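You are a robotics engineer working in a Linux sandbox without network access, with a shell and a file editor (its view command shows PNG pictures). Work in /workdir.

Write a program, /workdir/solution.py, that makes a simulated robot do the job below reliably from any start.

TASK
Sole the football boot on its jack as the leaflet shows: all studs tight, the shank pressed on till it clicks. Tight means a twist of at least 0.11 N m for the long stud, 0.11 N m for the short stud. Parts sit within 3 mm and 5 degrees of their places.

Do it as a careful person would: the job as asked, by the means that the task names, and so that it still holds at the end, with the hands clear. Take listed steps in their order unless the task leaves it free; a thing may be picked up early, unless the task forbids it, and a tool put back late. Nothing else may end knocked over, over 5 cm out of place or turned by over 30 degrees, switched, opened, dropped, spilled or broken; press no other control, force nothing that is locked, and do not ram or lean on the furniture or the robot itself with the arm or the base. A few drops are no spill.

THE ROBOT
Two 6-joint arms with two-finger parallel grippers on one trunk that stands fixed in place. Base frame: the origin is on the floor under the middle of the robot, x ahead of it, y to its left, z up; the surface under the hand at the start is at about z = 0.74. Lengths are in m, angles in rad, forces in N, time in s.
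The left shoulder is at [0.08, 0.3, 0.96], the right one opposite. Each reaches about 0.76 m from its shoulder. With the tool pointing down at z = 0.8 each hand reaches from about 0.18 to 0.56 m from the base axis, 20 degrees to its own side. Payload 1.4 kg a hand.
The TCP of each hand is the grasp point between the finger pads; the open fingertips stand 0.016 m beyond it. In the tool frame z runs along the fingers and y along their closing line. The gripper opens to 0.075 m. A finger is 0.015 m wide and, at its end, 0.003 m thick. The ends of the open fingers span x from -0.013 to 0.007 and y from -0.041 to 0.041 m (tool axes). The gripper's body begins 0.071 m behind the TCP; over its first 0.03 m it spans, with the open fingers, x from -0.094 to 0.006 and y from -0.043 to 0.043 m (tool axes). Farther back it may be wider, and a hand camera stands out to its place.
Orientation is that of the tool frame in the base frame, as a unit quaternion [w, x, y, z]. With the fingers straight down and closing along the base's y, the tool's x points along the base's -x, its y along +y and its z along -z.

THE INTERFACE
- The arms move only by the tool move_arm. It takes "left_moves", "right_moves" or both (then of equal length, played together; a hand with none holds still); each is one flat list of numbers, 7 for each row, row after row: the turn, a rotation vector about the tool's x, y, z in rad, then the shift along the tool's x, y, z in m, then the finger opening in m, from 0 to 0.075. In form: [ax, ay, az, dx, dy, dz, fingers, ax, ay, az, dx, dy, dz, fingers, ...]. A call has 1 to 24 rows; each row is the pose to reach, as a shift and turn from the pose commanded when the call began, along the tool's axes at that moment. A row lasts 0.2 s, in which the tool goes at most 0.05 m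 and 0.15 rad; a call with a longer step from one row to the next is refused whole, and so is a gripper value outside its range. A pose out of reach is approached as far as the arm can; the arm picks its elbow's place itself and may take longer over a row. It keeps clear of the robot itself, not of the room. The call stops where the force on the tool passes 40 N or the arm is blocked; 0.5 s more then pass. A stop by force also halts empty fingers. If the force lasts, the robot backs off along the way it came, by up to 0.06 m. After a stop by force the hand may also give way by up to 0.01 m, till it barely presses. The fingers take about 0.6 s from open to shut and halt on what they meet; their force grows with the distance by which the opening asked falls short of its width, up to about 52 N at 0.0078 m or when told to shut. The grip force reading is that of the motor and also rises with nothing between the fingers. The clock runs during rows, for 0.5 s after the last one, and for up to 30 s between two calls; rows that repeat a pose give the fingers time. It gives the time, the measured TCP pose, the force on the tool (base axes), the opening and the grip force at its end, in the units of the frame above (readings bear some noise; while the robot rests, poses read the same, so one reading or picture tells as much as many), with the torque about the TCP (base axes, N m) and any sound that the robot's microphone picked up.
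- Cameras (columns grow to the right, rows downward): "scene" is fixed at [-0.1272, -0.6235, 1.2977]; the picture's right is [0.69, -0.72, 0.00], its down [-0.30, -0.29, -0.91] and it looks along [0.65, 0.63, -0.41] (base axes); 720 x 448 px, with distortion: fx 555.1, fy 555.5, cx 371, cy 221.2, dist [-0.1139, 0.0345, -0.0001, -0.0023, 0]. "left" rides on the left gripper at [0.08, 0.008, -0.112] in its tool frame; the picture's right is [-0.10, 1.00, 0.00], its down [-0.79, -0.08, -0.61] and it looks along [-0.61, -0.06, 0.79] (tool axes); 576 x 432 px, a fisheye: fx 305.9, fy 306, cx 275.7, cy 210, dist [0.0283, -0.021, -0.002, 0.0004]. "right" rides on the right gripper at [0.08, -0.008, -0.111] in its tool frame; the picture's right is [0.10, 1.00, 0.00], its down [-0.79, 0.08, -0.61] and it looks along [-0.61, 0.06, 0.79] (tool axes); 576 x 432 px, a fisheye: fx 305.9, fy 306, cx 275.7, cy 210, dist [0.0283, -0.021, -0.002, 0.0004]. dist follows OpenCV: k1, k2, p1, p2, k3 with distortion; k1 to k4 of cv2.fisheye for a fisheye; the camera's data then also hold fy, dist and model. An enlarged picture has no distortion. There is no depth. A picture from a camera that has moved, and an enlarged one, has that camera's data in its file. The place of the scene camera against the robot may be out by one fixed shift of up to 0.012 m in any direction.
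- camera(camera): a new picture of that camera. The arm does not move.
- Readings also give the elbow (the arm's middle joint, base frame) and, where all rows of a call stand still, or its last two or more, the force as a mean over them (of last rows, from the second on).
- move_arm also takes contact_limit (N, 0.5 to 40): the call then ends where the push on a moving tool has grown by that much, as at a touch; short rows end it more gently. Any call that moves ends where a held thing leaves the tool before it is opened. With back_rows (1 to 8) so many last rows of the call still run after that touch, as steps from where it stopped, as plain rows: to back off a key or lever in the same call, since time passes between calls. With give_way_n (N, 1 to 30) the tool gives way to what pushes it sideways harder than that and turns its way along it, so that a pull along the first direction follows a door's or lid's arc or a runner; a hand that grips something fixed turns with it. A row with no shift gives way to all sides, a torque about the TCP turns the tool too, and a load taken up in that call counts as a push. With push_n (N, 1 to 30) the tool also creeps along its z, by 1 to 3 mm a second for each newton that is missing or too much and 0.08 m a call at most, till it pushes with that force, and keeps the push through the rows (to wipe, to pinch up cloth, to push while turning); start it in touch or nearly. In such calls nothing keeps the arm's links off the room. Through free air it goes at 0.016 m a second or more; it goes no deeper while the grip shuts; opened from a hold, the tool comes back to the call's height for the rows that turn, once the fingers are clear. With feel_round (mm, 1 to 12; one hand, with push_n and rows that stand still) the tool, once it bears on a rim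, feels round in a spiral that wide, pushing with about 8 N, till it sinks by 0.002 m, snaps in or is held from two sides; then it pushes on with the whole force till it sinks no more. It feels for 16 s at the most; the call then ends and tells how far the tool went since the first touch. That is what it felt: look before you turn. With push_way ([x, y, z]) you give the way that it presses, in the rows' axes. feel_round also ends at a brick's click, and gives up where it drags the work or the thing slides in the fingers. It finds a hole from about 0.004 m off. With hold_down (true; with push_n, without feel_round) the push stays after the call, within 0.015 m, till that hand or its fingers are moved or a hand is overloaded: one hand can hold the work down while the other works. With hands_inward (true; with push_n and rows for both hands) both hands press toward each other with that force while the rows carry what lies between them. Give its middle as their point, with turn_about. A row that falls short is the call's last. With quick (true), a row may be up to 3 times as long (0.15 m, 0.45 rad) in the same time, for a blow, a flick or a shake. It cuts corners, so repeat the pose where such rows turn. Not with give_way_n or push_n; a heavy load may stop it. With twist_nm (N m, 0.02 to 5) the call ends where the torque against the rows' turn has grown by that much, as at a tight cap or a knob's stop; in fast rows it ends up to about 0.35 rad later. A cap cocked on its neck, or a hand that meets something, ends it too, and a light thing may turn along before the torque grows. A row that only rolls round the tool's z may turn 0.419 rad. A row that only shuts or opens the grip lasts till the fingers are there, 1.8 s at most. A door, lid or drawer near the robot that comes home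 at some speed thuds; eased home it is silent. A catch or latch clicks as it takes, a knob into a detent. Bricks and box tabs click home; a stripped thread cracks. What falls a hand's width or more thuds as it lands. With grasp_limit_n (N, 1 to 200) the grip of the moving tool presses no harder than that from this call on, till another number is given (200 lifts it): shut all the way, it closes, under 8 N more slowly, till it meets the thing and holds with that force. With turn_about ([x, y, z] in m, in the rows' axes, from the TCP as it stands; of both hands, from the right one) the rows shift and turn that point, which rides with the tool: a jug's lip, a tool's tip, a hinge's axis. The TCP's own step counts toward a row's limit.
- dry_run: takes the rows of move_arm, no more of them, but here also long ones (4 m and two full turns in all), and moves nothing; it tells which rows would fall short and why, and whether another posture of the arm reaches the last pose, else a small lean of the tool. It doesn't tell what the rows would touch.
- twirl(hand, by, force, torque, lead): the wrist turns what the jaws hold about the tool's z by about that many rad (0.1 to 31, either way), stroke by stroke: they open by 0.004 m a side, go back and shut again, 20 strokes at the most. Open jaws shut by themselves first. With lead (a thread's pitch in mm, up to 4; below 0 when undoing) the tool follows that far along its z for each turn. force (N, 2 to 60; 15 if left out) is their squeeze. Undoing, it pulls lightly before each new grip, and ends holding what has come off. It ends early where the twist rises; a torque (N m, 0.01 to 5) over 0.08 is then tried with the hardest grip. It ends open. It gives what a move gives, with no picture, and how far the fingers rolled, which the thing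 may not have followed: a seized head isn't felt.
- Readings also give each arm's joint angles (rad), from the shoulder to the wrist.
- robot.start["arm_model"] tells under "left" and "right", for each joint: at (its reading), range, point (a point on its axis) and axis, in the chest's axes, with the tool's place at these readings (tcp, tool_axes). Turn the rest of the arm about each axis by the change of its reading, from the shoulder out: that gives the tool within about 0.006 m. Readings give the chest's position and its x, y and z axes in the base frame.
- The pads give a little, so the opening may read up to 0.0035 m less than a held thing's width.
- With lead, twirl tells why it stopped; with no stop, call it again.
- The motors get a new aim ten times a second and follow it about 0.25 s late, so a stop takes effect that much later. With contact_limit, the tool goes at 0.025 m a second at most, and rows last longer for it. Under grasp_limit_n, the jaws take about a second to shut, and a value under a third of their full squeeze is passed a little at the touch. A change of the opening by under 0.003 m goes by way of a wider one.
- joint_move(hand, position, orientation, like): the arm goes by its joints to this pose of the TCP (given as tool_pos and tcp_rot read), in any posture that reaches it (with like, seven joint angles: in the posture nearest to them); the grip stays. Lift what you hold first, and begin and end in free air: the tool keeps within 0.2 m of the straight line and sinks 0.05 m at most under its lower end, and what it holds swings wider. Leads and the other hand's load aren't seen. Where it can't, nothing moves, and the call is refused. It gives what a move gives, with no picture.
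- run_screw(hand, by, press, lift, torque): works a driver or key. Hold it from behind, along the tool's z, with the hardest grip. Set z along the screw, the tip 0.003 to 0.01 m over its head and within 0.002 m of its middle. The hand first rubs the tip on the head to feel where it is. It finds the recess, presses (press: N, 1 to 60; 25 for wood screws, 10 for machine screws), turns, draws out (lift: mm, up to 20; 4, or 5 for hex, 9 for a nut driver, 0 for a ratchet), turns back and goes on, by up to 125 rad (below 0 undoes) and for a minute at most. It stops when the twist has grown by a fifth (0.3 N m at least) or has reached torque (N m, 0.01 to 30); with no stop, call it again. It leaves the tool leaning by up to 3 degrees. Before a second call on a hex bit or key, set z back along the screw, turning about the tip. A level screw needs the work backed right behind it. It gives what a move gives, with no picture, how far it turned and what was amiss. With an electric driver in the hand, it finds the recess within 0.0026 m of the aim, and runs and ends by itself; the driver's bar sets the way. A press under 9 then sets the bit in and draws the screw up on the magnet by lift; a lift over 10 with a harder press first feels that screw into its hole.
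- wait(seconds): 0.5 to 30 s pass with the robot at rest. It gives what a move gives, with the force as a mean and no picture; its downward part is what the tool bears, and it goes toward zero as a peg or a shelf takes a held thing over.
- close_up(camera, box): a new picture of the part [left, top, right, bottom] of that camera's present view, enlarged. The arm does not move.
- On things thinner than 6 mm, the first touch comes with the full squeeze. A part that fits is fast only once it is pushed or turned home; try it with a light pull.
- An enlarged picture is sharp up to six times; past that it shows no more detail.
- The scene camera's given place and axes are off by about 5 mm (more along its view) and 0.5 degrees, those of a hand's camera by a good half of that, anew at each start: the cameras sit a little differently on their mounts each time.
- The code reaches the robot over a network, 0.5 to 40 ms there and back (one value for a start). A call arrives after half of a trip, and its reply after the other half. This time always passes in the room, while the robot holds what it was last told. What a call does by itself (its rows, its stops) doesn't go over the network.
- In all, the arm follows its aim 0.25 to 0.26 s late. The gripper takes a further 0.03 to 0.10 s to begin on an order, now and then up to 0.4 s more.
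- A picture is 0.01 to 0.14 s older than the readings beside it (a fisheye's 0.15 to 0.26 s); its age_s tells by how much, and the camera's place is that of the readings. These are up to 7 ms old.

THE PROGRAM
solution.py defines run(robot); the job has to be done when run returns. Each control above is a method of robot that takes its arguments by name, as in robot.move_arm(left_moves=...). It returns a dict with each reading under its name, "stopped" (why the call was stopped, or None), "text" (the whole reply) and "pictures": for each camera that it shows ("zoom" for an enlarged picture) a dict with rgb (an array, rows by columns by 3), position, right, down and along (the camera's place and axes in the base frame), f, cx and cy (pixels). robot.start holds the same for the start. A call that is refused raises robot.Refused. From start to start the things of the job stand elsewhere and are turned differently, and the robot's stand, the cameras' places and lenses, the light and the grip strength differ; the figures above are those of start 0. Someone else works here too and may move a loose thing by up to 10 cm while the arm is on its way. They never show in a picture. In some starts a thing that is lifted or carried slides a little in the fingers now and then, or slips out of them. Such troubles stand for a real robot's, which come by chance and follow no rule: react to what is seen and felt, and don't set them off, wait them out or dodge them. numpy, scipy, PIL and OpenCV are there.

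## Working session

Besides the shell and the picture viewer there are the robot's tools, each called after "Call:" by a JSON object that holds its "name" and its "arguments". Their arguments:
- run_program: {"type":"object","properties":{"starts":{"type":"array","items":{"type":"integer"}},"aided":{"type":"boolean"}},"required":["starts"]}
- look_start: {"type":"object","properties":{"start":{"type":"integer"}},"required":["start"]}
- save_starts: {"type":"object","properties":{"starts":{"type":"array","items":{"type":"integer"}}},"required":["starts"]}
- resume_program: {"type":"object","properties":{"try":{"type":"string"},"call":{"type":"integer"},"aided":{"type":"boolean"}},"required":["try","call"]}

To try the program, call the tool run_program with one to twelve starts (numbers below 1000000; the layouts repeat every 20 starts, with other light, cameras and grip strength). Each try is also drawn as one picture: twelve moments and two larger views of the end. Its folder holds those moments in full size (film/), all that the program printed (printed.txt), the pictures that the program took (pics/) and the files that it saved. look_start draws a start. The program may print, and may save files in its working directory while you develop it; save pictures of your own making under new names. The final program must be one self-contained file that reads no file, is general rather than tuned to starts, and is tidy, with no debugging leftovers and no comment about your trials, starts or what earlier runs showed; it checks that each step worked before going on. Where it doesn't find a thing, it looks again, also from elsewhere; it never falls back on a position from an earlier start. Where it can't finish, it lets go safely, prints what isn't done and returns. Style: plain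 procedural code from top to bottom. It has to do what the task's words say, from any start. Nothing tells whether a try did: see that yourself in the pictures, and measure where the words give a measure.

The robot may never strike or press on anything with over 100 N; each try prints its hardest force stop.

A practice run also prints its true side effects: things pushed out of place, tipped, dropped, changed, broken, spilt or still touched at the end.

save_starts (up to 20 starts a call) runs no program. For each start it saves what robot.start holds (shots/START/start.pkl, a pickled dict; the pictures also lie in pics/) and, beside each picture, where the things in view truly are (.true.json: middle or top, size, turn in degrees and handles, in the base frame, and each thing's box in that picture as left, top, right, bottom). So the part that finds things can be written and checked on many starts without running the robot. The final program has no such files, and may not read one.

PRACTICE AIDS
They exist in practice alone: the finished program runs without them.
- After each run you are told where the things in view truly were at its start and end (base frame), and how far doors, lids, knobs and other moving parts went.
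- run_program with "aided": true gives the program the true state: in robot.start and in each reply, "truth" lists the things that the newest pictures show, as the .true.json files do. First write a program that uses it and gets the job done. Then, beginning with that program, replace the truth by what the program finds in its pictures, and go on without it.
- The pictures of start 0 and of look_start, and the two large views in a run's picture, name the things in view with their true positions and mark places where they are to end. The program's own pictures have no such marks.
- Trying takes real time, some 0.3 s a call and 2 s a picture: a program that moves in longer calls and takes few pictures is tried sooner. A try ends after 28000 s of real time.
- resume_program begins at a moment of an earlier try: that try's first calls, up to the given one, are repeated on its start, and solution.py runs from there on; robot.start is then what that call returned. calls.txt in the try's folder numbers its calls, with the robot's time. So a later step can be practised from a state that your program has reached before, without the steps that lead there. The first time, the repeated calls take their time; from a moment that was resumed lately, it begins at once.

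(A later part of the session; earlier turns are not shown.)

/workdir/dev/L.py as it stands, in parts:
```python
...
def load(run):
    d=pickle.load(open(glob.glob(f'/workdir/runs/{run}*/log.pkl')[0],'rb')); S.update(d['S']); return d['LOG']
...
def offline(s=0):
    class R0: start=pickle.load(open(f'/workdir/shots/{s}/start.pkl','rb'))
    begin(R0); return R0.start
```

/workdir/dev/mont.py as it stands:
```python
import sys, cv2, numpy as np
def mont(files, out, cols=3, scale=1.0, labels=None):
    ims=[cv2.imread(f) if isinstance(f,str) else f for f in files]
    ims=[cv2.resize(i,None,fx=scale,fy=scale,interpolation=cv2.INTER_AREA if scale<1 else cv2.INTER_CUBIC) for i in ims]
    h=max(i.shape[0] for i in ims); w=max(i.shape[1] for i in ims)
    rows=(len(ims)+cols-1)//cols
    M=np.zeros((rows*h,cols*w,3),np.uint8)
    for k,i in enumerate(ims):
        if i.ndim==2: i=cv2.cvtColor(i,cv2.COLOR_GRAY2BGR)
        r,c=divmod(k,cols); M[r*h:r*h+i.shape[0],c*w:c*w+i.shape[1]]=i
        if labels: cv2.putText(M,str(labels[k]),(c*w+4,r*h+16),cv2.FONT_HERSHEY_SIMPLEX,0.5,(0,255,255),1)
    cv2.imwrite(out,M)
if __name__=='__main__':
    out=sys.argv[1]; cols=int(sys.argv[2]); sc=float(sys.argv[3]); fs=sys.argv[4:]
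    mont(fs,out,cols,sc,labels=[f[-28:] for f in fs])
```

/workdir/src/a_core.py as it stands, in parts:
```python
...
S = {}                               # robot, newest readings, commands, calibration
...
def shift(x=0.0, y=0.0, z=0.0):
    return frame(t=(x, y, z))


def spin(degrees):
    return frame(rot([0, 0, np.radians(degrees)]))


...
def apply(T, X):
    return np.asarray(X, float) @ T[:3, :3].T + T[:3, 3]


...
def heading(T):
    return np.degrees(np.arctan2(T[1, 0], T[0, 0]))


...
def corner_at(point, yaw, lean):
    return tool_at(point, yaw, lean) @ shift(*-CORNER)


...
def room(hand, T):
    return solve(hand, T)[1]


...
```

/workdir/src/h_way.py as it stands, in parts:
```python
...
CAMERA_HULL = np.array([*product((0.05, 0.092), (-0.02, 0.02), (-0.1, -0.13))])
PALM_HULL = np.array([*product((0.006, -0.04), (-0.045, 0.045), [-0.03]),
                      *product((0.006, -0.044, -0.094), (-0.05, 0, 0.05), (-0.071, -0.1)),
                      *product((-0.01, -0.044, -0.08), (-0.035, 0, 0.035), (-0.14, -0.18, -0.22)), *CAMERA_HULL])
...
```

```bash
cd /workdir; cat src/i_plate.py src/j_stud.py
```

```text
# ---------------------------------------------------------------- step 2: the plate

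PLATE_GRIP = corner_at((-0.033, 0.008, -0.004), 4.6, 40)


def see_boot(hand, point):
    """Finds the bare boot; the hand stays where it looked from."""
    for turn, elevation, distance in ((0, 32, 0.28), (-15, 38, 0.28), (15, 30, 0.32), (0, 45, 0.3), (0, 28, 0.38)):
        travel(hand, viewing(point, -43 * SIDE[hand] + turn, elevation, distance), OPEN)
        W = find_sockets(look(hand), point[2])
        if W is not None:
            W, share = track(zoom(hand, W[:3, 3], 0.13), W, socket_outline, 3)
            if share > 0.5:
                S["boot"][hand] = W
                return
    raise Failed("the boot is not found")


def take_plate(point):
    """The left hand picks the plate up by its waist."""
    for attempt in range(4):
        W = search("left", lambda picture: find_plate(picture, point[2]), point)
        if W is None:
            point = np.array([0.48, 0.28, TABLE + 0.013])
            W = search("left", lambda picture: find_plate(picture, point[2]), point)
        if W is None:
            raise Failed("the plate is not found")
        point = W[:3, 3]
        renew = lambda W: follow("left", W, plate_outline, plate_rim)
        G = take("left", W, renew, PLATE_GRIP, OPEN, (0.05, 0.064), (0.002, 0.0012))
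        if G is not None:
            return G
    raise Failed("the plate cannot be gripped")


def plate_on_boot(W):
    """The plate's pose, expected near W, as the right camera sees it."""
    picture = zoom("right", S["boot"]["right"][:3, 3], 0.15)
    W, share = track(picture, W, plate_outline, rough=plate_rim)
    print(" plate on boot", fmt(inv(S["boot"]["right"]) @ W), round(share, 2))  # DEV
    return W if share > 0.6 else find_plate(look("right"), W[2, 3])


def seated(W):
    D = inv(S["boot"]["right"]) @ W
    return np.abs(apply(D, SOCKETS) - SOCKETS).max(0) @ [0.2, 0.2, 1] < 0.0032


def lay_plate(G):
    """The left hand lays the held plate over the sockets, guided by the right camera. True once it lies home."""
    boot = S["boot"]["right"]
    link = [boot @ inv(S["boot"]["left"])]      # from the left hand's readings to the right hand's

    def over_boot(height):
        W = plate_on_boot(link[-1] @ tool("left") @ G)
        if W is None:
            return None
        link.append(W @ inv(tool("left") @ G))
        return inv(link[-1]) @ boot @ shift(z=height) @ inv(G)

    over = corrected("left", S["boot"]["left"] @ shift(z=0.04) @ inv(G))
    lift("left", over[2, 3] + 0.01 - S["aim"]["left"][2, 3], 0.03)
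    go("left", over, step=0.025, rest=3)
    for attempt in range(6):
        if steer("left", lambda: over_boot(0.009), (0.0009, 0.002)) is not None:
            lift("left", -0.013, 0.003, rest=2)
            if over_boot(0) is not None and seated(link[-1] @ tool("left") @ G):
                break
    else:
        raise Failed("the plate does not go over the sockets")
    fingers("left", OPEN)
    lift("left", 0.04, rest=1)
    W = plate_on_boot(boot)
    return W is not None and seated(W)


def fit_plate():
    point = np.array([0.53, 0.38, TABLE + 0.019])
    for attempt in range(4):
        try:
            G = take_plate(point)
            checkpoint("plateheld")  # DEV
            if lay_plate(G):
                return
        except Slipped as reason:
            print(reason)
            W = plate_on_boot(S["boot"]["right"])
            if W is not None and seated(W):
                return
        point = below("left") + 0.009 * UP
    raise Failed("the plate does not lie on the sockets")


# ---------------------------------------------------------------- steps 3 and 4: the studs

STUD_WIDTHS = (0.0135, 0.0185)
WIDE, LOOSE, GENTLE, FIRM = 0.038, 0.032, 0.014, 0.0105     # finger openings asked for
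THREAD = 1950                # degrees from the socket's mouth to the seat
SPARE = 3                    # the socket that both hands reach


def see_sole(hand):
    """Renews the plate's pose on the boot, as this hand's readings have it."""
    for attempt in range(2):
        picture = look(hand)
        W, share = track(picture, S["boot"][hand], sole_outline, rough=plate_rim)
        if share < 0.65:
            print("  sole share", hand, share)  # DEV
            W = find_plate(picture, S["boot"][hand][2, 3])
        if W is not None:
            S["boot"][hand] = W
            return W
    raise Failed(f"the {hand} camera does not find the boot")


def socket(hand, k):
    return upright(S["boot"][hand], SOCKETS[k])


def see_socket(hand, k):
    see_sole(hand)
    return socket(hand, k)


def facing_socket(hand, k):
    return bearing(hand, socket(hand, k)[:3, 3])


def stud_grip(yaw, lean=40):
    return corner_at((0.0005, 0, 0.0028), yaw, lean)


def survey_holder(hand):
    """Finds the holder and renews the list of the studs on it."""
    def find(picture):
        H = find_holder(picture, TABLE + HOLDER_THICK)
        studs = None if H is None else studs_on(picture, H)
        return None if studs is None else (H, studs)

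    found = search(hand, find, S["holder"][:3, 3])
    if found is None:
        raise Failed("the stud holder is not found")
    S["holder"], S["stock"] = found
    print(" stock", [(c, np.round(X[:2], 3).tolist()) for c, X in S["stock"]])  # DEV


def best_stud(hand, colour):
    """Place, heading and lean for the easiest grip on a stud of this colour, or None if none is in reach."""
    best = (0, None)
    for (kind, X), lean, turn in product(S["stock"], (40, 45), (0, -15, 15, -30, 30)):
        if kind == colour:
            yaw = bearing(hand, X) + turn
            score = min(ease_at(hand, shift(*X) @ stud_grip(yaw, lean)), 0.7) * (1 - abs(turn) / 300) * (1 if lean == 40 else 0.5)
            best = max(best, (score, (X, yaw, lean)), key=lambda b: b[0])
    return best[1]


def take_stud(hand, colour):
    """Picks a stud from the holder. Returns its pose in the tool's axes, or None if none is in this hand's reach."""
    for attempt in range(4):
        survey_holder(hand)
        choice = best_stud(hand, colour)
        if choice is None:
            return None
        X, yaw, lean = choice
        place = apply(inv(S["holder"]), X)
        grip = inv(S["holder"]) @ upright(S["holder"], place) @ stud_grip(yaw, lean)
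        G = take(hand, S["holder"], lambda H: follow(hand, H, holder_outline), grip, WIDE, STUD_WIDTHS, (0.002, 0.0015))
        if G is not None:
            S["stock"] = [stud for stud in S["stock"] if stud[1] is not X]
            return centred(G @ shift(*place))
    raise Failed(f"a {colour} stud cannot be gripped")


def centred(G):
    """A held stud's frame, midway between the fingers and headed like the hand."""
    ahead = unit(np.cross([0, 1.0, 0], G[:3, 2]))
    R = np.c_[ahead, np.cross(G[:3, 2], ahead), G[:3, 2]]
    return frame(R, G[:3, 3] * [1, 0, 1])


def close_look(hand, k):
    """Enlarged picture of a socket, with its camera's pose in the frame of the socket's bore."""
    picture = zoom(hand, socket(hand, k)[:3, 3] + 0.004 * UP, 0.04)
    W, share = track(picture, S["boot"][hand], sole_outline, 8, NEAR)
    if share > 0.6:
        S["boot"][hand] = W
    else:
        print("  close share", hand, share)  # DEV
        see_sole(hand)
    return seen_from(socket(hand, k) @ S["bore"], picture)


def see_bore(hand, k):
    """Measures how the bore lies in the plate's hole, and returns the picture."""
    S["bore"] = np.eye(4)
    picture = close_look(hand, k)
    bore, share, _ = fit([picture], np.eye(4), bore_outline, (4, 3, 2, 1.5), (0.001, 0.001, 1e-5, 1e-5, 1e-5, 1e-5))
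    print("  bore", hand, fmt(bore), round(share, 2))  # DEV
    if share > 0.6:
        S["bore"] = bore
    return seen_from(S["bore"], picture)


def in_mouth(place):
    return place is not None and np.linalg.norm(place[:2]) < 0.0013 and place[2] < 0.0018


def set_in(hand, k, G, yaw):
    """Presses the held stud's spigot into a socket while the other hand's camera watches from the side.

    Returns the stud's pose in the hand, and the socket's frame as the hand's commands have it.
    """
    watcher = OTHER[hand]
    travel(hand, socket(hand, k) @ shift(z=0.035) @ spin(yaw) @ inv(G))
    travel(watcher, viewing(socket(watcher, k)[:3, 3], 75 if watcher == "right" else -50, 18, 0.28), OPEN)
    see_sole(watcher)
    for attempt in range(5):
        back = steer(hand, lambda: see_socket(hand, k) @ shift(z=SPIGOT + 0.006) @ spin(yaw) @ inv(G), (0.002, 0.002))
        if back is None:
            continue
        tip = apply(see_bore(hand, k)["tool"] @ G, -SPIGOT * UP)
        come_down(hand, shift(*socket(hand, k)[:3, :3] @ -tip) @ S["aim"][hand], back)
        centre = S["aim"][hand] @ G @ spin(-yaw) @ shift(z=-SPIGOT)
        lift(hand, -0.012, 0.0025, rest=2)
        pictures = [close_look(hand, k), close_look(watcher, k)]
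        X, place = pictures[0]["tool"] @ G, spigot_place(pictures)
        print("  stud", ypr(X), "place", None if place is None else np.round(place * 1000, 1), width(hand))  # DEV
        if in_mouth(place) or k == SPARE and X[2, 3] < 0.002 and (place is None or place[2] < 0):
            park(watcher)
            return G, centre
        if place is not None:
            X[:3, 3] = place + 0.0047 * UP
            G = centred(inv(pictures[0]["tool"]) @ X)
        lift(hand, 0.025, rest=2)
    raise Failed("a stud does not go into its socket")


def swing(A, B, start, stop, grip, step, height=0.0):
    """Tool poses that turn about a stud from one heading to another, while its frame drifts from A to B."""
    parts = np.linspace(0, 1, int(np.ceil(abs(stop - start) / step)) + 1)[1:]
    return [nudge(A, gap(A, B) * f) @ shift(z=height * min(1, 3 * f, 4 * (1 - f))) @ spin(start + (stop - start) * f) @ grip
            for f in parts]


def swing_range(hand, k):
    """Highest and lowest heading at which the hand can turn a stud in this socket."""
    middle = facing_socket(hand, k)
    reached = [half for half in range(28, 56, 3)
               if min(room(hand, socket(hand, k) @ stud_grip(middle + side * half)) for side in (-1, 1)) > 0.35]
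    half = max(reached, default=25)
    return middle + half, middle - half


def start_stud(hand, k, G, low):
    """Sets the held stud in and gives it its first turn. Returns the socket's frame as the hand's commands have it."""
    yaw = facing_socket(hand, k) + 25
    for attempt in range(3):
        G, centre = set_in(hand, k, G, yaw)
        checkpoint(f"in{k}")  # DEV
        pressed = S["aim"][hand] @ G @ spin(-yaw)
        turn = swing(pressed, pressed, yaw, low, inv(G), 7)
        play(hand, turn + turn[-1:])
        if in_mouth(spigot_place([close_look(hand, k)])):
            lift(hand, 0.006, 0.003)
            fingers(hand, WIDE)
            return centre
        lift(hand, 0.025, rest=2)
    raise Failed("a stud does not take its thread")


def screw_home(hand, k, centre, high, low):
    """Turns a started stud stroke by stroke, from the high heading to the low, until the fingers slip on it."""
    ends = {high: centre, low: centre}

    def way(start, stop, step, height=0.0):
        return [ends[start] @ stud_grip(start)] + swing(ends[start], ends[stop], start, stop, stud_grip(0), step, height)

    def line_up(start, stop):
        """Swings the open fingers to one end, and corrects that end by a picture."""
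        poses = way(start, stop, 18, 0.004)
        play(hand, [S["aim"][hand]] + line(S["aim"][hand], poses[0]) + poses[1:] + poses[-1:] * 3, WIDE, quick=True)
        miss = gap(tool(hand), see_socket(hand, k) @ stud_grip(stop))
        print("   end", round(stop), np.round(miss * 1000, 1))  # DEV
        ends[stop] = nudge(ends[stop], 0.8 * miss)
        return np.linalg.norm(miss[:3]) < 0.0035

    line_up(low, high)
    line_up(high, low)
    twists, turned, tight, lined_up, resisting = [], 0, 0, False, False
    for stroke in range(int(2 * THREAD / (high - low))):
        if lined_up:
            way_back = [S["aim"][hand]] + way(low, high, 22, 0.004)[1:] + [ends[high] @ stud_grip(high)]
        elif line_up(low, high):
            way_back = []
        else:
            line_up(high, low)
            continue
        part = 0.5 if resisting else 1          # fingers that slip round a tight stud for long climb off it
        turn = way(high, low, 12)
        turn = turn[:1 + round(part * (len(turn) - 1))]
        squeeze = GENTLE if len(twists) < 3 else FIRM
        done = play(hand, way_back + turn, [LOOSE] * len(way_back) + [squeeze] * len(turn), quick=True)
        done = done and STUD_WIDTHS[0] < width(hand) < STUD_WIDTHS[1]
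        if done:
            twist = S["read"][hand + "_ft_torque"][2]
            tight = tight + 1 if len(twists) > 5 and twist > np.median(twists) + 0.13 else 0
            twists.append(twist)
            turned += part * (high - low)
        lined_up = done and part == 1 and len(twists) % 6 > 0
        resisting = tight > 0 or not done
        if tight == 2:
            break
    print(" twists", twists, "turned", round(turned), "range", round(high), round(low), "strokes", stroke + 1)  # DEV
    fingers(hand, LOOSE)
    lift(hand, 0.045, 0.015)
    if tight < 2:
        raise Failed("a stud does not get tight")
    if turned < 0.8 * THREAD:
        raise Failed("a stud jams before it is home")


def relay_stud(colour):
    """The right hand stands a stud in the spare socket, and the left hand picks it up from there."""
    park("left")
    G = take_stud("right", colour)
    if G is None:
        raise Failed(f"no {colour} stud is in reach")
    set_in("right", SPARE, G, facing_socket("right", SPARE))
    lift("right", 0.004, 0.004)
    fingers("right", WIDE)
    park("right", rise=0.05)
    grip = stud_grip(facing_socket("left", SPARE))
    for attempt in range(3):
        G = take("left", socket("left", SPARE), lambda K: see_socket("left", SPARE), grip, WIDE, STUD_WIDTHS, (0.002, 0.0015))
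        if G is not None:
            return centred(G @ S["bore"])
    raise Failed(f"a {colour} stud cannot be handed on")


def fit_stud(hand, k, colour):
    park(OTHER[hand])
    G = take_stud(hand, colour) if hand == "right" or best_stud(hand, colour) else None
    if G is None and hand == "left":
        G = relay_stud(colour)
    if G is None:
        raise Failed(f"no {colour} stud is in reach")
    high, low = swing_range(hand, k)
    centre = start_stud(hand, k, G, low)
    S["empty"].remove(k)
    screw_home(hand, k, centre, high, low)
    checkpoint(f"home{k}")  # DEV
```

```bash
cd /workdir; cat src/k_shank.py src/m_run.py src/z_dev.py dev/e20.py dev/k11.py dev/ed.py dev/L.py
```

```text
# ---------------------------------------------------------------- step 5: the shank
# Only the left hand can press it on, holding it by its ends. From any other grip it is first laid within that hand's reach.

SHANK_LEVEL = TABLE + SHANK_THICK
ON_PEGS = shift(*PEGS.mean(0) + SHANK_THICK * UP)
PEG_HEIGHT = 0.0073
BY_ENDS, BY_SIDES = (0.064, 0.073), (0.017, 0.04)       # finger openings that hold it
PRESS_LEAN = 30


def shank_grip(turn, lean):
    return spin(turn) @ corner_at((-0.0015, 0, 0.0018 - SHANK_THICK), 0, lean)


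def grip_score(hand, T):
    """How easy a grip is, up to 1; below 0 the hand cannot make it."""
    aside = abs((heading(T) - bearing(hand, T[:3, 3])) % 360 - 180)
    if aside > 62:
        return -1
    above = shift(z=0.05) @ T
    return min(1, (62 - aside) / 20, (off_holder(apply(T, CAMERA_HULL)) + 0.004) / 0.025,
               *((room(hand, P) - 0.15) / 0.45 for P in (T, above)), *(clearance(hand, P, PALM_HULL) / 0.025 for P in (T, above)))


def shank_grips(hand, W):
    """The grips within reach, the best first: heading in the shank's frame, slant to it, and lean.

    A slanting grip by the sides turns the shank straight.
    """
    W = shift(W[0, 3], W[1, 3], max(W[2, 3], SHANK_LEVEL)) @ spin(heading(W))
    scores = {}
    for turn, slant, lean in [*product((90, -90), [0], (30, 35, 42, 48)), *product((0, 180), range(-40, 41, 10), (30, 35, 42, 48))]:
        worth = 2 if fit_to_press(hand, turn, lean) else 1 - abs(slant) / 100 - abs(turn % 180) / 400 - lean / 300
        scores[turn, slant, lean] = worth * grip_score(hand, W @ shank_grip(turn + slant, lean))
    return sorted((grip for grip in scores if scores[grip] > 0), key=scores.get, reverse=True)


def fit_to_press(hand, turn, lean):
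    return hand == "left" and turn % 180 and lean == PRESS_LEAN


def take_shank(hand):
    """Picks the shank up. Returns the grip's heading and lean, or None if it is not in this hand's reach."""
    for attempt in range(4):
        point = S["shank"]
        W = search(hand, lambda picture: find_shank(picture, point[2]), point)
        grips = [] if W is None else shank_grips(hand, W)
        print(" shank", hand, None if W is None else ypr(W), grips[:4])  # DEV
        if W is not None:
            S["shank"] = W[:3, 3]
        if not grips:
            return None
        turn, slant, lean = grips[attempt // 2 % len(grips)]
        renew = lambda W: follow(hand, W, shank_outline, shank_rim, slack=LEVEL)
        widths, within, hover = (BY_ENDS, (0.001, 0.003), 0.011) if turn % 180 else (BY_SIDES, (0.0025, 0.0015), 0)
        if take(hand, W, renew, shank_grip(turn + slant, lean), OPEN, widths, within, hover) is not None:
            return turn % 180, lean
    return None


def pass_shank(hand, G):
    """Lays the held shank on a free spot where the left hand can take it by its ends."""
    def score(W):
        by_ends = max(grip_score("left", W @ shank_grip(turn, PRESS_LEAN)) for turn in (90, -90))
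        return min(grip_score(hand, W @ inv(G)), by_ends, off_holder(W[None, :3, 3]) / 0.05 - 1)

    W = max((shift(0.38, y, SHANK_LEVEL) @ spin(yaw) for y in (0.12, 0.18, 0.06) for yaw in range(0, 360, 15)), key=score)
    print(" spot", ypr(W), score(W))  # DEV
    travel(hand, shift(z=0.04) @ W @ inv(G), rise=0.03)
    go(hand, corrected(hand, shift(z=0.018) @ W @ inv(G)), step=0.01, rest=0)
    touch_down(hand, 0.05)
    fingers(hand, min(width(hand) + 0.025, OPEN))
    lift(hand, 0.05, 0.015)
    S["shank"] = W[:3, 3]


def sole_close_up():
    picture = zoom("left", (S["boot"]["left"] @ ON_PEGS)[:3, 3] + 0.01 * UP, 0.085)
    W, share = track(picture, S["boot"]["left"], sole_outline, 12, NEAR, rough=plate_rim)
    if share > 0.55:
        S["boot"]["left"] = W
    else:
        see_sole("left")
    return picture


def pegs_showing(picture):
    """Whether both pegs show their yellow tips where the holes of the seated shank lie, with its dark body between."""
    patch = np.array([*product(*[np.linspace(-0.0015, 0.0015, 5)] * 2, [PEG_HEIGHT])])
    shares = []
    for X in (PEGS[0], PEGS[1], PEGS.mean(0), PEGS[0] - [0.008, 0, 0], PEGS[1] + [0.008, 0, 0]):
        uv = pixels(picture, apply(S["boot"]["left"], X + patch))
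        shares.append(is_yellow(np.stack([sample(c, uv) for c in cv2.split(picture["rgb"].astype(np.float32))], 1)).mean())
    print("  pegs", shares)  # DEV
    return min(shares[:2]) > 0.4 and max(shares[2:]) < 0.2


def press_shank(G):
    """Lines the held shank up over the pegs and presses it on until it clicks."""
    held = [G]

    def hover():
        picture = sole_close_up()
        X, share = track(picture, picture["tool"] @ held[-1], shank_outline, 8, (0.004, 0.004, 0.004, 0.05, 0.03, 0.05), rough=shank_rim)
        print("  shank", ypr(inv(S["boot"]["left"] @ ON_PEGS) @ X), round(share, 2), "in hand", fmt(inv(G) @ inv(picture["tool"]) @ X))  # DEV
        if share > 0.7:
            held.append(inv(picture["tool"]) @ X)
        return S["boot"]["left"] @ ON_PEGS @ shift(z=PEG_HEIGHT + 0.003) @ inv(held[-1])

    travel("left", S["boot"]["left"] @ ON_PEGS @ shift(z=0.04) @ inv(G), rise=0.03)
    see_sole("left")
    for attempt in range(4):
        if steer("left", hover, (0.0008, 0.0015), above=0.004) is None:
            continue
        checkpoint("pegs")  # DEV
        lined_up, clicked = S["aim"]["left"], False
        for step in range(8 + 2 * attempt):
            lift("left", -0.006, 0.002)
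            clicked = any(sound in str(S["read"].get("heard")) for sound in ("snap", "click"))
            if clicked:
                lift("left", -0.009, 0.003)
                break
        print("  pressed", step, clicked)  # DEV
        go("left", shift(z=-0.01) @ lined_up, step=0.008)
        if clicked or pegs_showing(sole_close_up()):
            fingers("left", OPEN)
            lift("left", 0.03, rest=2)
            see_sole("left")
            return pegs_showing(sole_close_up())
        lift("left", 0.02, rest=2)
    raise Failed("the shank does not go onto its pegs")


def fit_shank():
    hand = "right"
    for attempt in range(8):
        park(OTHER[hand])
        try:
            grip = take_shank(hand)
            checkpoint("shank" + hand)  # DEV
            if grip is None:
                S["shank"][2], hand = SHANK_LEVEL, OTHER[hand]
            elif not fit_to_press(hand, *grip):
                pass_shank(hand, inv(shank_grip(*grip)))
                hand = "left"
            elif press_shank(inv(shank_grip(*grip))):
                return
            else:
                S["shank"] = (S["boot"]["left"] @ ON_PEGS)[:3, 3]
        except Slipped as reason:
            print(reason)
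            S["shank"] = below(hand) + SHANK_THICK * UP
    raise Failed("the shank cannot be picked up")


# ---------------------------------------------------------------- the job

def prepare():
    """Calibrates the hands' cameras, finds the boot, and notes where to begin looking for the parts."""
    pause()
    for hand in HANDS:
        calibrate(hand)
    for hand in HANDS:
        lift(hand, 0.08, 0.03)
    for hand in HANDS:
        see_boot(hand, np.array([0.54, 0.09, 0.905]))
    checkpoint("seen")  # DEV


def fit_long_studs():
    park("left")
    survey_holder("right")
    for k in (0, 1):
        fit_stud("left", k, "red")


def fit_short_studs():
    for hand, k in (("left", 2), ("right", 3), ("right", 4), ("right", 5)):
        fit_stud(hand, k, "silver")


def clear_hands():
    """Sets down what is still held, and takes both hands away from the work."""
    for hand in HANDS:
        try:
            if S["opening"][hand] == 0 and width(hand) > 0.004:
                travel(hand, tool_at((0.36, 0.24 * SIDE[hand], TABLE + 0.07), 0, 35), rise=0.04)
                touch_down(hand, tool(hand)[2, 3] - TABLE + 0.01)
            if S["opening"][hand] < LOOSE:
                fingers(hand, min(width(hand) + 0.02, OPEN))
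            park(hand, rise=0.04)
        except (Failed, S["robot"].Refused) as reason:
            print(f"The {hand} hand could not be parked: {reason}")


def run(robot):
    robot = Counting(robot); VERB[0] = 0  # DEV
    begin(robot)
    S["holder"] = shift(0.44, -0.15, TABLE + HOLDER_THICK)
    S["shank"] = np.array([0.57, -0.15, SHANK_LEVEL])
    steps = [("sole plate", fit_plate), ("long studs", fit_long_studs), ("short studs", fit_short_studs), ("shank", fit_shank)]
    steps = [steps[i] for i in STEPS]  # DEV
    try:
        prepare()
        while steps:
            steps[0][1]()
            checkpoint("done" + steps[0][0].replace(" ", ""))  # DEV
            steps.pop(0)
    except (Failed, robot.Refused) as reason:
        print(f"Not done: {', '.join(name for name, _ in steps)} ({reason}).")
    except Exception: import traceback; print(traceback.format_exc())  # DEV
    clear_hands()
    if not steps:
        print("The plate lies on the boot, all studs are tight, and the shank has clicked on.")
    dump()  # DEV


import pickle, time
np.set_printoptions(suppress=True, linewidth=220)
LOG=[]; T0=time.time(); NCALL=[0]
def extra(r):
    return [l for l in r['text'].split('\n') if not l.startswith(('time_s','left_','right_','chest','left joints','right joints'))]
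VERB=[2]
def lag(hand):
    return np.linalg.solve(forward(hand, joints(hand))[1], gap(tool(hand), S['aim'][hand]))
def trace(h,options=None):
    if not VERB[0] and not extra(S['read']): return
    r=S['read']; e=gap(S['aim'][h],tool(h))
    print(h[0],'t=%.1f'%r['time_s'],'err',np.round(e[:3]*1000,1),'lag',np.round(lag(h)*1000).astype(int),'F',r[h+'_contact_force'],'T',r[h+'_ft_torque'],'w',r[h+'_gripper_width'],r[h+'_finger_force'],*extra(r))
def keep(p):
    LOG.append(dict({k:v for k,v in p.items() if k!='layers'},name=S.get('tag',''),read={k:v for k,v in S['read'].items() if k not in('pictures','text')},aim=dict(S['aim'])))
def dump():
    pickle.dump(dict(LOG=LOG,S={k:v for k,v in S.items() if k not in ('robot','read')}),open('log.pkl','wb'))
    print('real time',round(time.time()-T0))
def fmt(T):
    return str(np.round(T[:3,3]*1000,1))+' '+str(np.round(np.degrees(rotvec(T[:3,:3])),2))
def ypr(T):
    return '%s yaw %.1f tilt %s'%(np.round(T[:3,3]*1000,1),heading(T),np.round(np.degrees(T[:2,2]),1))
class Counting:
    def __init__(s,r,n=0): s.r=r; s.start=r.start; s.Refused=r.Refused; NCALL[0]=n
    def __getattr__(s,k):
        f=getattr(s.r,k)
        def g(**a):
            NCALL[0]+=1
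            return f(**a)
        return g
def checkpoint(name):
    d={k:v for k,v in S.items() if k not in ('robot','read')}
    d['read']={k:v for k,v in S['read'].items() if k!='pictures'}; d['ncall']=NCALL[0]
    pickle.dump(d,open('cp_%s.pkl'%name,'wb')); print('== checkpoint',name,'call',NCALL[0],'t',S['read']['time_s'],'real',round(time.time()-T0))
def restore(robot,run,name):
    import glob
    S.update(pickle.load(open(glob.glob('/workdir/runs/%s*/cp_%s.pkl'%(run,name))[0],'rb'))); S['robot']=Counting(robot,S['ncall'])
def truth(name):
    return [t for t in S['read'].get('truth',[]) if t['name']==name]
STEPS=[0,1,2,3]
STEPS=[0,1,3]
def fit_long_studs():
    park("left"); survey_holder("right")
from L import *
for run in ('031_start20','031_start21','031_start38','031_start30','027_start2','027_start3','027_start4','030_start23'):
    d=pickle.load(open(f'/workdir/runs/{run}/cp_seen.pkl','rb')); S.update(d); W=S['boot']['left']
    print(run,ypr(W),np.round(S['chest'][:3,3],3),np.round(S['arm']['left']['point'][0],3))
    for lean in (30,35,40,45,50,55):
        g=corner_at((-0.033, 0.008, -0.004), 4.6, lean)
        print('   ',lean,[round(room('left',W@shift(z=z)@g),2) for z in (0,.01,.03,.05)],np.round(solve('left',W@shift(z=.01)@g)[0],2))
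print(np.array(S['arm']['left']['range']))
def edit(p,*pairs):
    p='/workdir/src/'+p; s=open(p).read()
    for a,b in pairs:
        assert s.count(a)==1,(p,a,s.count(a))
        s=s.replace(a,b)
    open(p,'w').write(s)
import sys,glob; sys.path.insert(0,'/workdir/dev')
exec(''.join(open(f).read() for f in sorted(glob.glob('/workdir/src/[a-z]_*.py'))))
from mont import mont
def load(run):
    d=pickle.load(open(glob.glob(f'/workdir/runs/{run}*/log.pkl')[0],'rb')); S.update(d['S']); return d['LOG']
def dev(p):
    r,g,b=cv2.split(p['rgb'].astype(np.float32)); q=develop({k:v for k,v in p.items()},'scene'); p=dict(p,layers=q['layers'])
    if 'read' in p: S['read']=p['read']
    return p
def overlay(p,O=None,k=2,mask=None,pts=None,crop=None):
    im=p['rgb'][:,:,::-1].copy()
    if mask is not None: im[mask>0]=(im[mask>0]*.7+np.array([60,0,0])).astype(np.uint8)
    o=np.zeros(2)
    if crop is not None:
        c,hw=crop; hw=np.broadcast_to(hw,2); o=np.clip(np.round(c-hw),0,np.array(im.shape[1::-1])-2*hw).astype(int); im=im[o[1]:o[1]+2*hw[1],o[0]:o[0]+2*hw[0]]
    im=cv2.resize(im,None,fx=k,fy=k,interpolation=cv2.INTER_CUBIC)
    if O is not None:
        for q in pixels(p,O[:,:3]): cv2.circle(im,tuple(((q-o+.5)*k-.5).round().astype(int).clip(-9999,9999)),1,(255,255,0),-1)
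    if pts is not None:
        for q in pts: cv2.circle(im,tuple(((q-o+.5)*k-.5).round().astype(int).clip(-9999,9999)),2,(255,0,255),-1)
    return im
def offline(s=0):
    class R0: start=pickle.load(open(f'/workdir/shots/{s}/start.pkl','rb'))
    begin(R0); return R0.start
```

```bash
cd /workdir/dev; ls ../shots; ls ../shots/0 ../shots/0/pics; python -c "
import json;print(json.dumps(json.load(open('../shots/0/pics/000_scene.true.json')))[:2500])"; grep -n "plate\|miss\|Not done" ../runs/031_start21/printed.txt | head -60
```

```text
0
1
10
11
12
13
14
15
16
17
18
19
2
3
4
5
6
7
8
9
../shots/0:
pics
start.pkl

../shots/0/pics:
000_left.json
000_left.png
000_left.true.json
000_right.json
000_right.png
000_right.true.json
000_scene.json
000_scene.png
000_scene.true.json
{"time_s": 0.0, "things": [{"name": "sole plate", "centre": [0.556, 0.372, 0.761], "size": [0.28, 0.092, 0.014], "yaw": 24.0, "tilt": 0, "foot_top_z": [0.754, 0.767], "box": [224, 202, 280, 249]}, {"name": "long stud", "centre": [0.414, -0.147, 0.76], "size": [0.018, 0.018, 0.025], "yaw": -93.0, "tilt": 0, "foot_top_z": [0.748, 0.773], "box": [383, 332, 394, 346]}, {"name": "long stud", "centre": [0.461, -0.2, 0.76], "size": [0.018, 0.018, 0.025], "yaw": -93.0, "tilt": 0, "foot_top_z": [0.748, 0.773], "box": [427, 331, 438, 346]}, {"name": "short stud", "centre": [0.417, -0.097, 0.758], "size": [0.018, 0.018, 0.021], "yaw": -93.0, "tilt": 0, "foot_top_z": [0.748, 0.769], "box": [361, 320, 372, 333]}, {"name": "short stud", "centre": [0.411, -0.197, 0.758], "size": [0.018, 0.018, 0.021], "yaw": -93.0, "tilt": 0, "foot_top_z": [0.748, 0.769], "box": [406, 347, 417, 360]}, {"name": "short stud", "centre": [0.467, -0.1, 0.758], "size": [0.018, 0.018, 0.021], "yaw": -93.0, "tilt": 0, "foot_top_z": [0.748,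 0.769], "box": [383, 309, 393, 320]}, {"name": "short stud", "centre": [0.464, -0.15, 0.758], "size": [0.018, 0.018, 0.021], "yaw": -93.0, "tilt": 0, "foot_top_z": [0.748, 0.769], "box": [404, 321, 415, 333]}, {"name": "shank", "centre": [0.595, -0.109, 0.744], "size": [0.07, 0.022, 0.008], "yaw": -58.0, "tilt": 0, "foot_top_z": [0.74, 0.748], "box": [418, 290, 457, 302]}, {"name": "stud holder", "centre": [0.439, -0.149, 0.747], "size": [0.15, 0.1, 0.014], "yaw": -93.0, "tilt": 0, "foot_top_z": [0.74, 0.754], "box": [346, 307, 454, 378]}, {"name": "plate rest", "centre": [0.552, 0.373, 0.747], "size": [0.172, 0.11, 0.014], "yaw": 24.0, "tilt": 0, "foot_top_z": [0.74, 0.754], "box": [222, 208, 267, 248]}, {"name": "football boot", "centre": [0.538, 0.087, 0.833], "size": [0.28, 0.103, 0.15], "yaw": -90.0, "tilt": 0, "foot_top_z": [0.758, 0.908], "box": [342, 195, 399, 262]}, {"name": "leaflet", "centre": [0.788, -0.168, 0.873], "size": [0.42, 0.193, 0.265], "yaw": -91.0, "tilt": 0, "foot_top_z": [0.74, 1.005], "box": [409, 134, 656, 332]}]}
4: locate plate_outline [456.6 354.  757.9] yaw 0.6 tilt [ 3.2 -0.1] 0.54 1.0 0.0006953088453975938
5:   miss [  6.1  -1.1 -47.  -11.7 -11.    0.1]
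6:   miss [ -0.6  -0.5 -15.6  -4.3  15.1   1.9]
7:   miss [ 1.3  0.8  1.5  4.8 -7.2 -2. ]
8:   miss [-0.3  0.9  0.7  1.  -1.3  1.5]
10:== checkpoint plateheld call 24 t 26.6 real 52
11: plate on boot [-9.  24.6 47.2] [-1.71  1.59  1.58] 0.39
12: locate plate_outline [557.5  90.8 961.3] yaw -91.2 tilt [-3.6 -1.4] 0.58 0.92 0.0003353504318190386
13:   miss [-27.8  -3.6 -37.7  -7.8  81.   -7.8]
14: plate on boot [-1.1 -1.9 29.1] [ 7.2  -1.98 -1.36] 0.07
15: locate plate_outline [478.2  42.4 946.8] yaw -101.0 tilt [ 4.2 -1. ] 0.5 0.15 0.0006841763492610525
16:   miss [ 21.5  -5.2   2.2   5.  -22.2   6.4]
17: plate on boot [ 0.7 -0.8  5.1] [-0.3   0.66 -0.14] 0.92
18:   miss [  0.9   0.8   3.5 -11.2  -5.3   3.2]
19: plate on boot [ 0.5 -1.6  5.8] [-0.45 -0.21 -0.19] 0.92
20:   miss [ 1.6  0.4  3.3  3.9 -7.8  3.1]
21: plate on boot [0.6 0.5 5. ] [-0.35  0.02  0.16] 0.92
22:   miss [-0.2  0.5  4.1 -0.5 -6.1 -2.8]
24: plate on boot [-1.   7.5 32.2] [ 1.27  0.16 -0.06] 0.92
25:   miss [-10.3  -0.3 -22.4  -2.8  22.2   2.1]
26: plate on boot [-10.3  -9.4   6.2] [-0.7  -0.28  0.52] 0.94
27:   miss [  9.9 -10.4   2.2   4.4 -12.1  -9.6]
28: plate on boot [3.  2.9 6.7] [ 0.53  0.19 -0.1 ] 0.92
29:   miss [-2.7  2.9  2.3 -3.3  9.1  2.2]
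30: plate on boot [-0.9 -3.8  8.5] [-0.54  0.23 -0.03] 0.92
31:   miss [ 3.7 -0.8  0.2 -3.8 -9.4  0.6]
32: plate on boot [ 1.6 -1.5  1.1] [-0.79 -0.21 -0.26] 0.92
33:   miss [  1.7   1.3   8.1   4.2 -13.9   3.8]
35: plate on boot [-1.8  5.  31.6] [ 1.26 -0.02 -0.22] 0.92
36:   miss [ -7.6  -1.  -22.    0.5  21.8   4.7]
37: plate on boot [-8.5 -8.8  6.5] [-1.04 -0.28  0.51] 0.93
38:   miss [  9.1  -8.6   2.1   4.5 -17.8  -9.8]
39: plate on boot [2.5 4.3 8.5] [1.1  0.5  0.09] 0.92
40:   miss [-4.   2.5  0.4 -9.1 19.2 -0.4]
41: plate on boot [-1.3 -1.4  9.9] [-0.15 -0.3   0.05] 0.92
42:   miss [ 1.4 -1.4 -0.8  5.2 -2.6 -1.2]
43: plate on boot [ 0.6 -1.4  1.9] [-0.72 -0.21 -0.27] 0.91
44:   miss [  1.6   0.4   7.3   4.  -12.6   4. ]
46: plate on boot [-0.3 -3.3 18.7] [-0.87  0.03 -0.15] 0.93
47:   miss [  2.5   0.   -9.7  -0.1 -15.3   2.2]
48: plate on boot [ 6.1 -8.4  8.6] [-0.81 -0.22 -0.22] 0.93
49:   miss [  8.1   6.2   0.5   4.2 -14.2   3.2]
51: plate on boot [ 6.6  6.5 35.8] [1.79 0.   0.09] 0.92
52:   miss [ -8.3   7.5 -26.2  -0.6  31.2  -0.4]
53: plate on boot [-5.9 -6.3  6. ] [-0.31 -0.23  0.23] 0.93
54:   miss [ 6.6 -6.1  2.6  3.8 -5.2 -4.4]
55: plate on boot [ 0.7 -0.8  2.8] [-0.77  0.01  0.02] 0.92
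56:   miss [  1.1   0.5   6.3  -0.1 -13.4  -0.8]
57: plate on boot [-1.1 -0.2  6.3] [-0.07 -0.2   0.13] 0.91
58:   miss [ 0.5 -1.3  2.7  3.3 -1.  -2.5]
59: plate on boot [ 0.4 -1.1  6.5] [-0.39  0.08  0.2 ] 0.91
60:   miss [ 1.3  0.3  2.5 -1.5 -6.7 -3.7]
61: plate on boot [-0.9 -2.1 13.2] [ 0.5  -0.41  0.04] 0.92
62:   miss [ 2.  -0.8 -4.1  7.   8.9 -0.6]
64: plate on boot [ 0.3  3.4 23.7] [ 1.21 -0.53  0.08] 0.92
65:   miss [ -4.6   1.  -14.    8.8  21.2  -1.1]
66: plate on boot [-6.6 -5.8  6.8] [-0.76 -0.19 -0.14] 0.93
67:   miss [  5.7  -6.6   1.8   3.5 -13.4   1.6]
69:Not done: sole plate, long studs, shank (the plate does not go over the sockets).
```

```bash
cd /workdir/dev; cat > k12.py <<'EOF'
from L import *
import json
for s in range(20):
    st=offline(s)
    th={t['name']:t for t in json.load(open(f'/workdir/shots/{s}/pics/000_scene.true.json'))['things']}
    p=th['sole plate']; W=shift(p['centre'][0],p['centre'][1],0.76)@spin(p['yaw'])
    B=shift(0.538,0.087,0.908)@spin(-90)
    out=[]
    for lean in (40,45,50,55):
        g=corner_at((-0.033, 0.008, -0.004), 4.6, lean)
        out.append((min(round(room('left',W@shift(z=z)@g),2) for z in (0,.05)),min(round(room('left',B@shift(z=z)@g),2) for z in (0,.03,.05))))
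    print(s,np.round(S['chest'][:3,3],3),round(heading(S['chest']),1),p['centre'][:2],p['yaw'],[(float(a),float(b)) for a,b in out])
g=corner_at((0,0,-0.004),0,50); print(apply(g,CAMERA_HULL)[:,2].min(), apply(g,PALM_HULL)[:,2].min())
g=corner_at((0,0,-0.004),0,40); print(apply(g,CAMERA_HULL)[:,2].min(), apply(g,PALM_HULL)[:,2].min())
g=corner_at((0,0,-0.004),0,46); print(apply(g,CAMERA_HULL).round(3))
EOF
python k12.py; python k11.py | head -60
```

```text
0 [-0.   -0.    0.96] 0.0 [0.556, 0.372] 24.0 [(1.06, 0.09), (0.97, 0.21), (0.89, 0.3), (0.81, 0.39)]
1 [0.   0.   0.96] 0.0 [0.463, 0.355] 0.0 [(0.6, 0.1), (0.51, 0.21), (0.43, 0.3), (0.37, 0.39)]
2 [ 0.   -0.    0.96] 0.0 [0.423, 0.385] -29.0 [(0.68, 0.1), (0.62, 0.21), (0.57, 0.3), (0.53, 0.39)]
3 [0.   0.   0.96] 0.0 [0.421, 0.362] -30.0 [(0.63, 0.09), (0.57, 0.21), (0.51, 0.3), (0.47, 0.39)]
4 [0.   0.   0.96] 0.0 [0.598, 0.353] -11.0 [(1.27, 0.09), (1.17, 0.21), (1.07, 0.3), (0.94, 0.39)]
5 [0.   0.   0.96] 0.0 [0.529, 0.346] 13.0 [(0.89, 0.1), (0.8, 0.21), (0.71, 0.31), (0.64, 0.39)]
6 [ 0.   -0.    0.96] 0.0 [0.586, 0.422] -8.0 [(1.29, 0.09), (1.19, 0.21), (1.1, 0.3), (0.98, 0.39)]
7 [-0.   -0.    0.96] 0.0 [0.554, 0.419] 7.0 [(1.07, 0.09), (0.97, 0.21), (0.88, 0.3), (0.8, 0.39)]
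8 [-0.   -0.    0.96] 0.0 [0.659, 0.344] -14.0 [(1.01, 0.09), (1.15, 0.21), (1.17, 0.3), (1.13, 0.39)]
9 [0.   0.   0.96] 0.0 [0.616, 0.42] -9.0 [(1.2, 0.1), (1.24, 0.21), (1.23, 0.3), (1.06, 0.39)]
10 [ 0.   -0.    0.96] 0.0 [0.592, 0.406] -31.0 [(1.05, 0.1), (0.98, 0.21), (0.91, 0.3), (0.85, 0.39)]
11 [-0.   -0.    0.96] 0.0 [0.453, 0.35] 15.0 [(0.55, 0.1), (0.47, 0.21), (0.39, 0.3), (0.33, 0.39)]
12 [0.   0.   0.96] 0.0 [0.645, 0.351] -23.0 [(1.02, 0.09), (1.15, 0.21), (1.13, 0.3), (1.08, 0.39)]
13 [-0.   -0.    0.96] 0.0 [0.525, 0.382] 9.0 [(0.89, 0.09), (0.79, 0.21), (0.71, 0.3), (0.64, 0.39)]
14 [-0.   -0.    0.96] 0.0 [0.468, 0.334] -12.0 [(0.64, 0.09), (0.56, 0.21), (0.48, 0.3), (0.41, 0.39)]
15 [ 0.   -0.    0.96] 0.0 [0.444, 0.403] -16.0 [(0.68, 0.1), (0.61, 0.21), (0.54, 0.3), (0.48, 0.39)]
16 [ 0.   -0.    0.96] 0.0 [0.527, 0.366] -20.0 [(0.99, 0.1), (0.9, 0.21), (0.83, 0.3), (0.76, 0.39)]
17 [-0.   -0.    0.96] 0.0 [0.444, 0.378] 9.0 [(0.53, 0.09), (0.44, 0.21), (0.37, 0.3), (0.3, 0.39)]
18 [-0.    0.    0.96] 0.0 [0.501, 0.406] 25.0 [(0.82, 0.09), (0.73, 0.21), (0.65, 0.3), (0.58, 0.39)]
19 [-0.    0.    0.96] 0.0 [0.446, 0.407] -10.0 [(0.65, 0.09), (0.57, 0.21), (0.5, 0.3), (0.44, 0.39)]
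0.004490704332500504 0.004490704332500504
0.02935160763582339 0.02935160763582339
[[-0.114 -0.02   0.045]
 [-0.135 -0.02   0.066]
 [-0.114  0.02   0.045]
 [-0.135  0.02   0.066]
 [-0.143 -0.02   0.015]
 [-0.165 -0.02   0.035]
 [-0.143  0.02   0.015]
 [-0.165  0.02   0.035]]
031_start20 [540.2  87.4 908.6] yaw -89.2 tilt [-0.4 -0.5] [-0.   -0.    0.96] [ 0.06   0.3   -0.041]
    30 [np.float64(0.2), np.float64(0.14), np.float64(-0.03), np.float64(-0.08)] [ 0.27  1.    0.54  1.39  1.1  -1.16]
    35 [np.float64(0.3), np.float64(0.25), np.float64(0.13), np.float64(-0.03)] [ 0.24  0.92  0.71  1.28  1.01 -1.17]
    40 [np.float64(0.39), np.float64(0.34), np.float64(0.25), np.float64(0.12)] [ 0.21  0.87  0.84  1.19  0.92 -1.18]
    45 [np.float64(0.47), np.float64(0.43), np.float64(0.34), np.float64(0.24)] [ 0.18  0.83  0.94  1.11  0.83 -1.19]
    50 [np.float64(0.54), np.float64(0.5), np.float64(0.42), np.float64(0.33)] [ 0.15  0.8   1.02  1.03  0.74 -1.2 ]
    55 [np.float64(0.61), np.float64(0.58), np.float64(0.5), np.float64(0.42)] [ 0.13  0.78  1.1   0.96  0.65 -1.2 ]
031_start21 [533.5  89.3 897.2] yaw -89.6 tilt [ 3.1 -0. ] [ 0.   -0.    0.96] [ 0.06   0.3   -0.041]
    30 [np.float64(0.14), np.float64(0.06), np.float64(-0.05), np.float64(-0.11)] [ 0.26  1.07  0.44  1.48  1.07 -1.17]
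    35 [np.float64(0.24), np.float64(0.19), np.float64(0.03), np.float64(-0.05)] [ 0.23  0.98  0.65  1.35  0.98 -1.18]
    40 [np.float64(0.33), np.float64(0.28), np.float64(0.17), np.float64(-0.0)] [ 0.2   0.92  0.79  1.25  0.9  -1.2 ]
    45 [np.float64(0.41), np.float64(0.37), np.float64(0.27), np.float64(0.15)] [ 0.17  0.88  0.89  1.17  0.81 -1.21]
    50 [np.float64(0.48), np.float64(0.44), np.float64(0.35), np.float64(0.26)] [ 0.15  0.84  0.98  1.09  0.72 -1.21]
    55 [np.float64(0.55), np.float64(0.52), np.float64(0.44), np.float64(0.34)] [ 0.12  0.82  1.06  1.02  0.64 -1.22]
031_start38 [537.7  88.9 906.7] yaw -87.4 tilt [1.3 0.2] [-0.   -0.    0.96] [ 0.06   0.3   -0.041]
    30 [np.float64(0.21), np.float64(0.15), np.float64(-0.03), np.float64(-0.08)] [ 0.26  0.99  0.57  1.39  1.08 -1.13]
    35 [np.float64(0.32), np.float64(0.27), np.float64(0.15), np.float64(-0.02)] [ 0.23  0.91  0.74  1.27  0.99 -1.14]
    40 [np.float64(0.41), np.float64(0.36), np.float64(0.26), np.float64(0.14)] [ 0.2   0.85  0.87  1.17  0.91 -1.15]
    45 [np.float64(0.49), np.float64(0.45), np.float64(0.36), np.float64(0.26)] [ 0.18  0.81  0.97  1.09  0.82 -1.15]
    50 [np.float64(0.57), np.float64(0.53), np.float64(0.45), np.float64(0.36)] [ 0.15  0.78  1.06  1.    0.73 -1.16]
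    55 [np.float64(0.61), np.float64(0.61), np.float64(0.54), np.float64(0.46)] [ 0.12  0.76  1.14  0.92  0.65 -1.15]
031_start30 [537.8  86.2 916.1] yaw -87.0 tilt [0.6 2.8] [ 0.   -0.    0.96] [ 0.06   0.3   -0.041]
    30 [np.float64(0.26), np.float64(0.2), np.float64(0.04), np.float64(-0.06)] [ 0.25  0.94  0.64  1.34  1.04 -1.12]
    35 [np.float64(0.36), np.float64(0.31), np.float64(0.2), np.float64(0.03)] [ 0.22  0.87  0.8   1.23  0.95 -1.13]
    40 [np.float64(0.45), np.float64(0.4), np.float64(0.31), np.float64(0.2)] [ 0.19  0.82  0.92  1.13  0.87 -1.14]
    45 [np.float64(0.53), np.float64(0.49), np.float64(0.4), np.float64(0.31)] [ 0.17  0.78  1.02  1.05  0.78 -1.14]
    50 [np.float64(0.62), np.float64(0.58), np.float64(0.5), np.float64(0.41)] [ 0.14  0.75  1.11  0.96  0.69 -1.14]
    55 [np.float64(0.57), np.float64(0.57), np.float64(0.57), np.float64(0.5)] [ 0.11  0.73  1.19  0.87  0.61 -1.13]
027_start2 [537.9  80.4 916.9] yaw -89.8 tilt [-0.4  2.4] [ 0.   -0.    0.96] [ 0.06   0.3   -0.041]
    30 [np.float64(0.22), np.float64(0.16), np.float64(-0.02), np.float64(-0.07)] [ 0.27  0.97  0.57  1.38  1.04 -1.16]
    35 [np.float64(0.32), np.float64(0.27), np.float64(0.15), np.float64(-0.02)] [ 0.24  0.9   0.73  1.27  0.96 -1.18]
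    40 [np.float64(0.4), np.float64(0.36), np.float64(0.26), np.float64(0.14)] [ 0.21  0.85  0.85  1.18  0.87 -1.19]
    45 [np.float64(0.48), np.float64(0.44), np.float64(0.35), np.float64(0.25)] [ 0.18  0.81  0.95  1.1   0.78 -1.19]
    50 [np.float64(0.56), np.float64(0.52), np.float64(0.43), np.float64(0.34)] [ 0.15  0.79  1.04  1.02  0.69 -1.2 ]
    55 [np.float64(0.57), np.float64(0.57), np.float64(0.52), np.float64(0.43)] [ 0.13  0.77  1.11  0.94  0.6  -1.19]
027_start3 [538.8  88.3 905. ] yaw -91.0 tilt [-0.7 -1.9] [0.   0.   0.96] [ 0.06   0.3   -0.041]
    30 [np.float64(0.17), np.float64(0.1), np.float64(-0.04), np.float64(-0.11)] [ 0.28  1.03  0.49  1.43  1.11 -1.19]
    35 [np.float64(0.27), np.float64(0.22), np.float64(0.08), np.float64(-0.04)] [ 0.25  0.94  0.67  1.32  1.03 -1.21]
    40 [np.float64(0.35), np.float64(0.3), np.float64(0.2), np.float64(0.05)] [ 0.22  0.89  0.79  1.23  0.94 -1.22]
    45 [np.float64(0.42), np.float64(0.38), np.float64(0.29), np.float64(0.18)] [ 0.19  0.85  0.89  1.16  0.85 -1.23]
    50 [np.float64(0.48), np.float64(0.44), np.float64(0.36), np.float64(0.27)] [ 0.16  0.83  0.97  1.09  0.76 -1.25]
    55 [np.float64(0.54), np.float64(0.51), np.float64(0.43), np.float64(0.35)] [ 0.13  0.81  1.04  1.03  0.67 -1.25]
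027_start4 [540.7  78.6 925.7] yaw -89.5 tilt [-2.7  2.8] [0.   0.   0.96] [ 0.06   0.3   -0.041]
    30 [np.float64(0.28), np.float64(0.23), np.float64(0.09), np.float64(-0.05)] [ 0.27  0.91  0.66  1.31  1.05 -1.15]
    35 [np.float64(0.37), np.float64(0.33), np.float64(0.23), np.float64(0.08)] [ 0.24  0.85  0.8   1.21  0.96 -1.16]
    40 [np.float64(0.46), np.float64(0.42), np.float64(0.32), np.float64(0.22)] [ 0.21  0.8   0.91  1.12  0.87 -1.17]
    45 [np.float64(0.53), np.float64(0.5), np.float64(0.41), np.float64(0.32)] [ 0.18  0.77  1.    1.04  0.78 -1.18]
    50 [np.float64(0.61), np.float64(0.57), np.float64(0.49), np.float64(0.41)] [ 0.16  0.75  1.08  0.96  0.69 -1.18]
    55 [np.float64(0.57), np.float64(0.57), np.float64(0.57), np.float64(0.5)] [ 0.13  0.73  1.16  0.88  0.6  -1.18]
030_start23 [540.   89.2 904.1] yaw -91.0 tilt [-0.6 -2.2] [-0.    0.    0.96] [ 0.06   0.3   -0.041]
    30 [np.float64(0.16), np.float64(0.09), np.float64(-0.05), np.float64(-0.11)] [ 0.28  1.05  0.46  1.45  1.12 -1.19]
    35 [np.float64(0.26), np.float64(0.21), np.float64(0.07), np.float64(-0.05)] [ 0.25  0.96  0.65  1.33  1.03 -1.21]
    40 [np.float64(0.34), np.float64(0.29), np.float64(0.19), np.float64(0.03)] [ 0.22  0.9   0.78  1.24  0.94 -1.22]
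    45 [np.float64(0.41), np.float64(0.37), np.float64(0.28), np.float64(0.17)] [ 0.19  0.86  0.87  1.17  0.86 -1.24]
    50 [np.float64(0.48), np.float64(0.44), np.float64(0.35), np.float64(0.26)] [ 0.16  0.83  0.96  1.1   0.77 -1.25]
    55 [np.float64(0.54), np.float64(0.5), np.float64(0.42), np.float64(0.34)] [ 0.13  0.82  1.03  1.03  0.68 -1.26]
[[-2.58309  3.01942]
 [-1.53589  2.05949]
 [ 0.       0.     ]
 [ 0.03491  3.05433]
```

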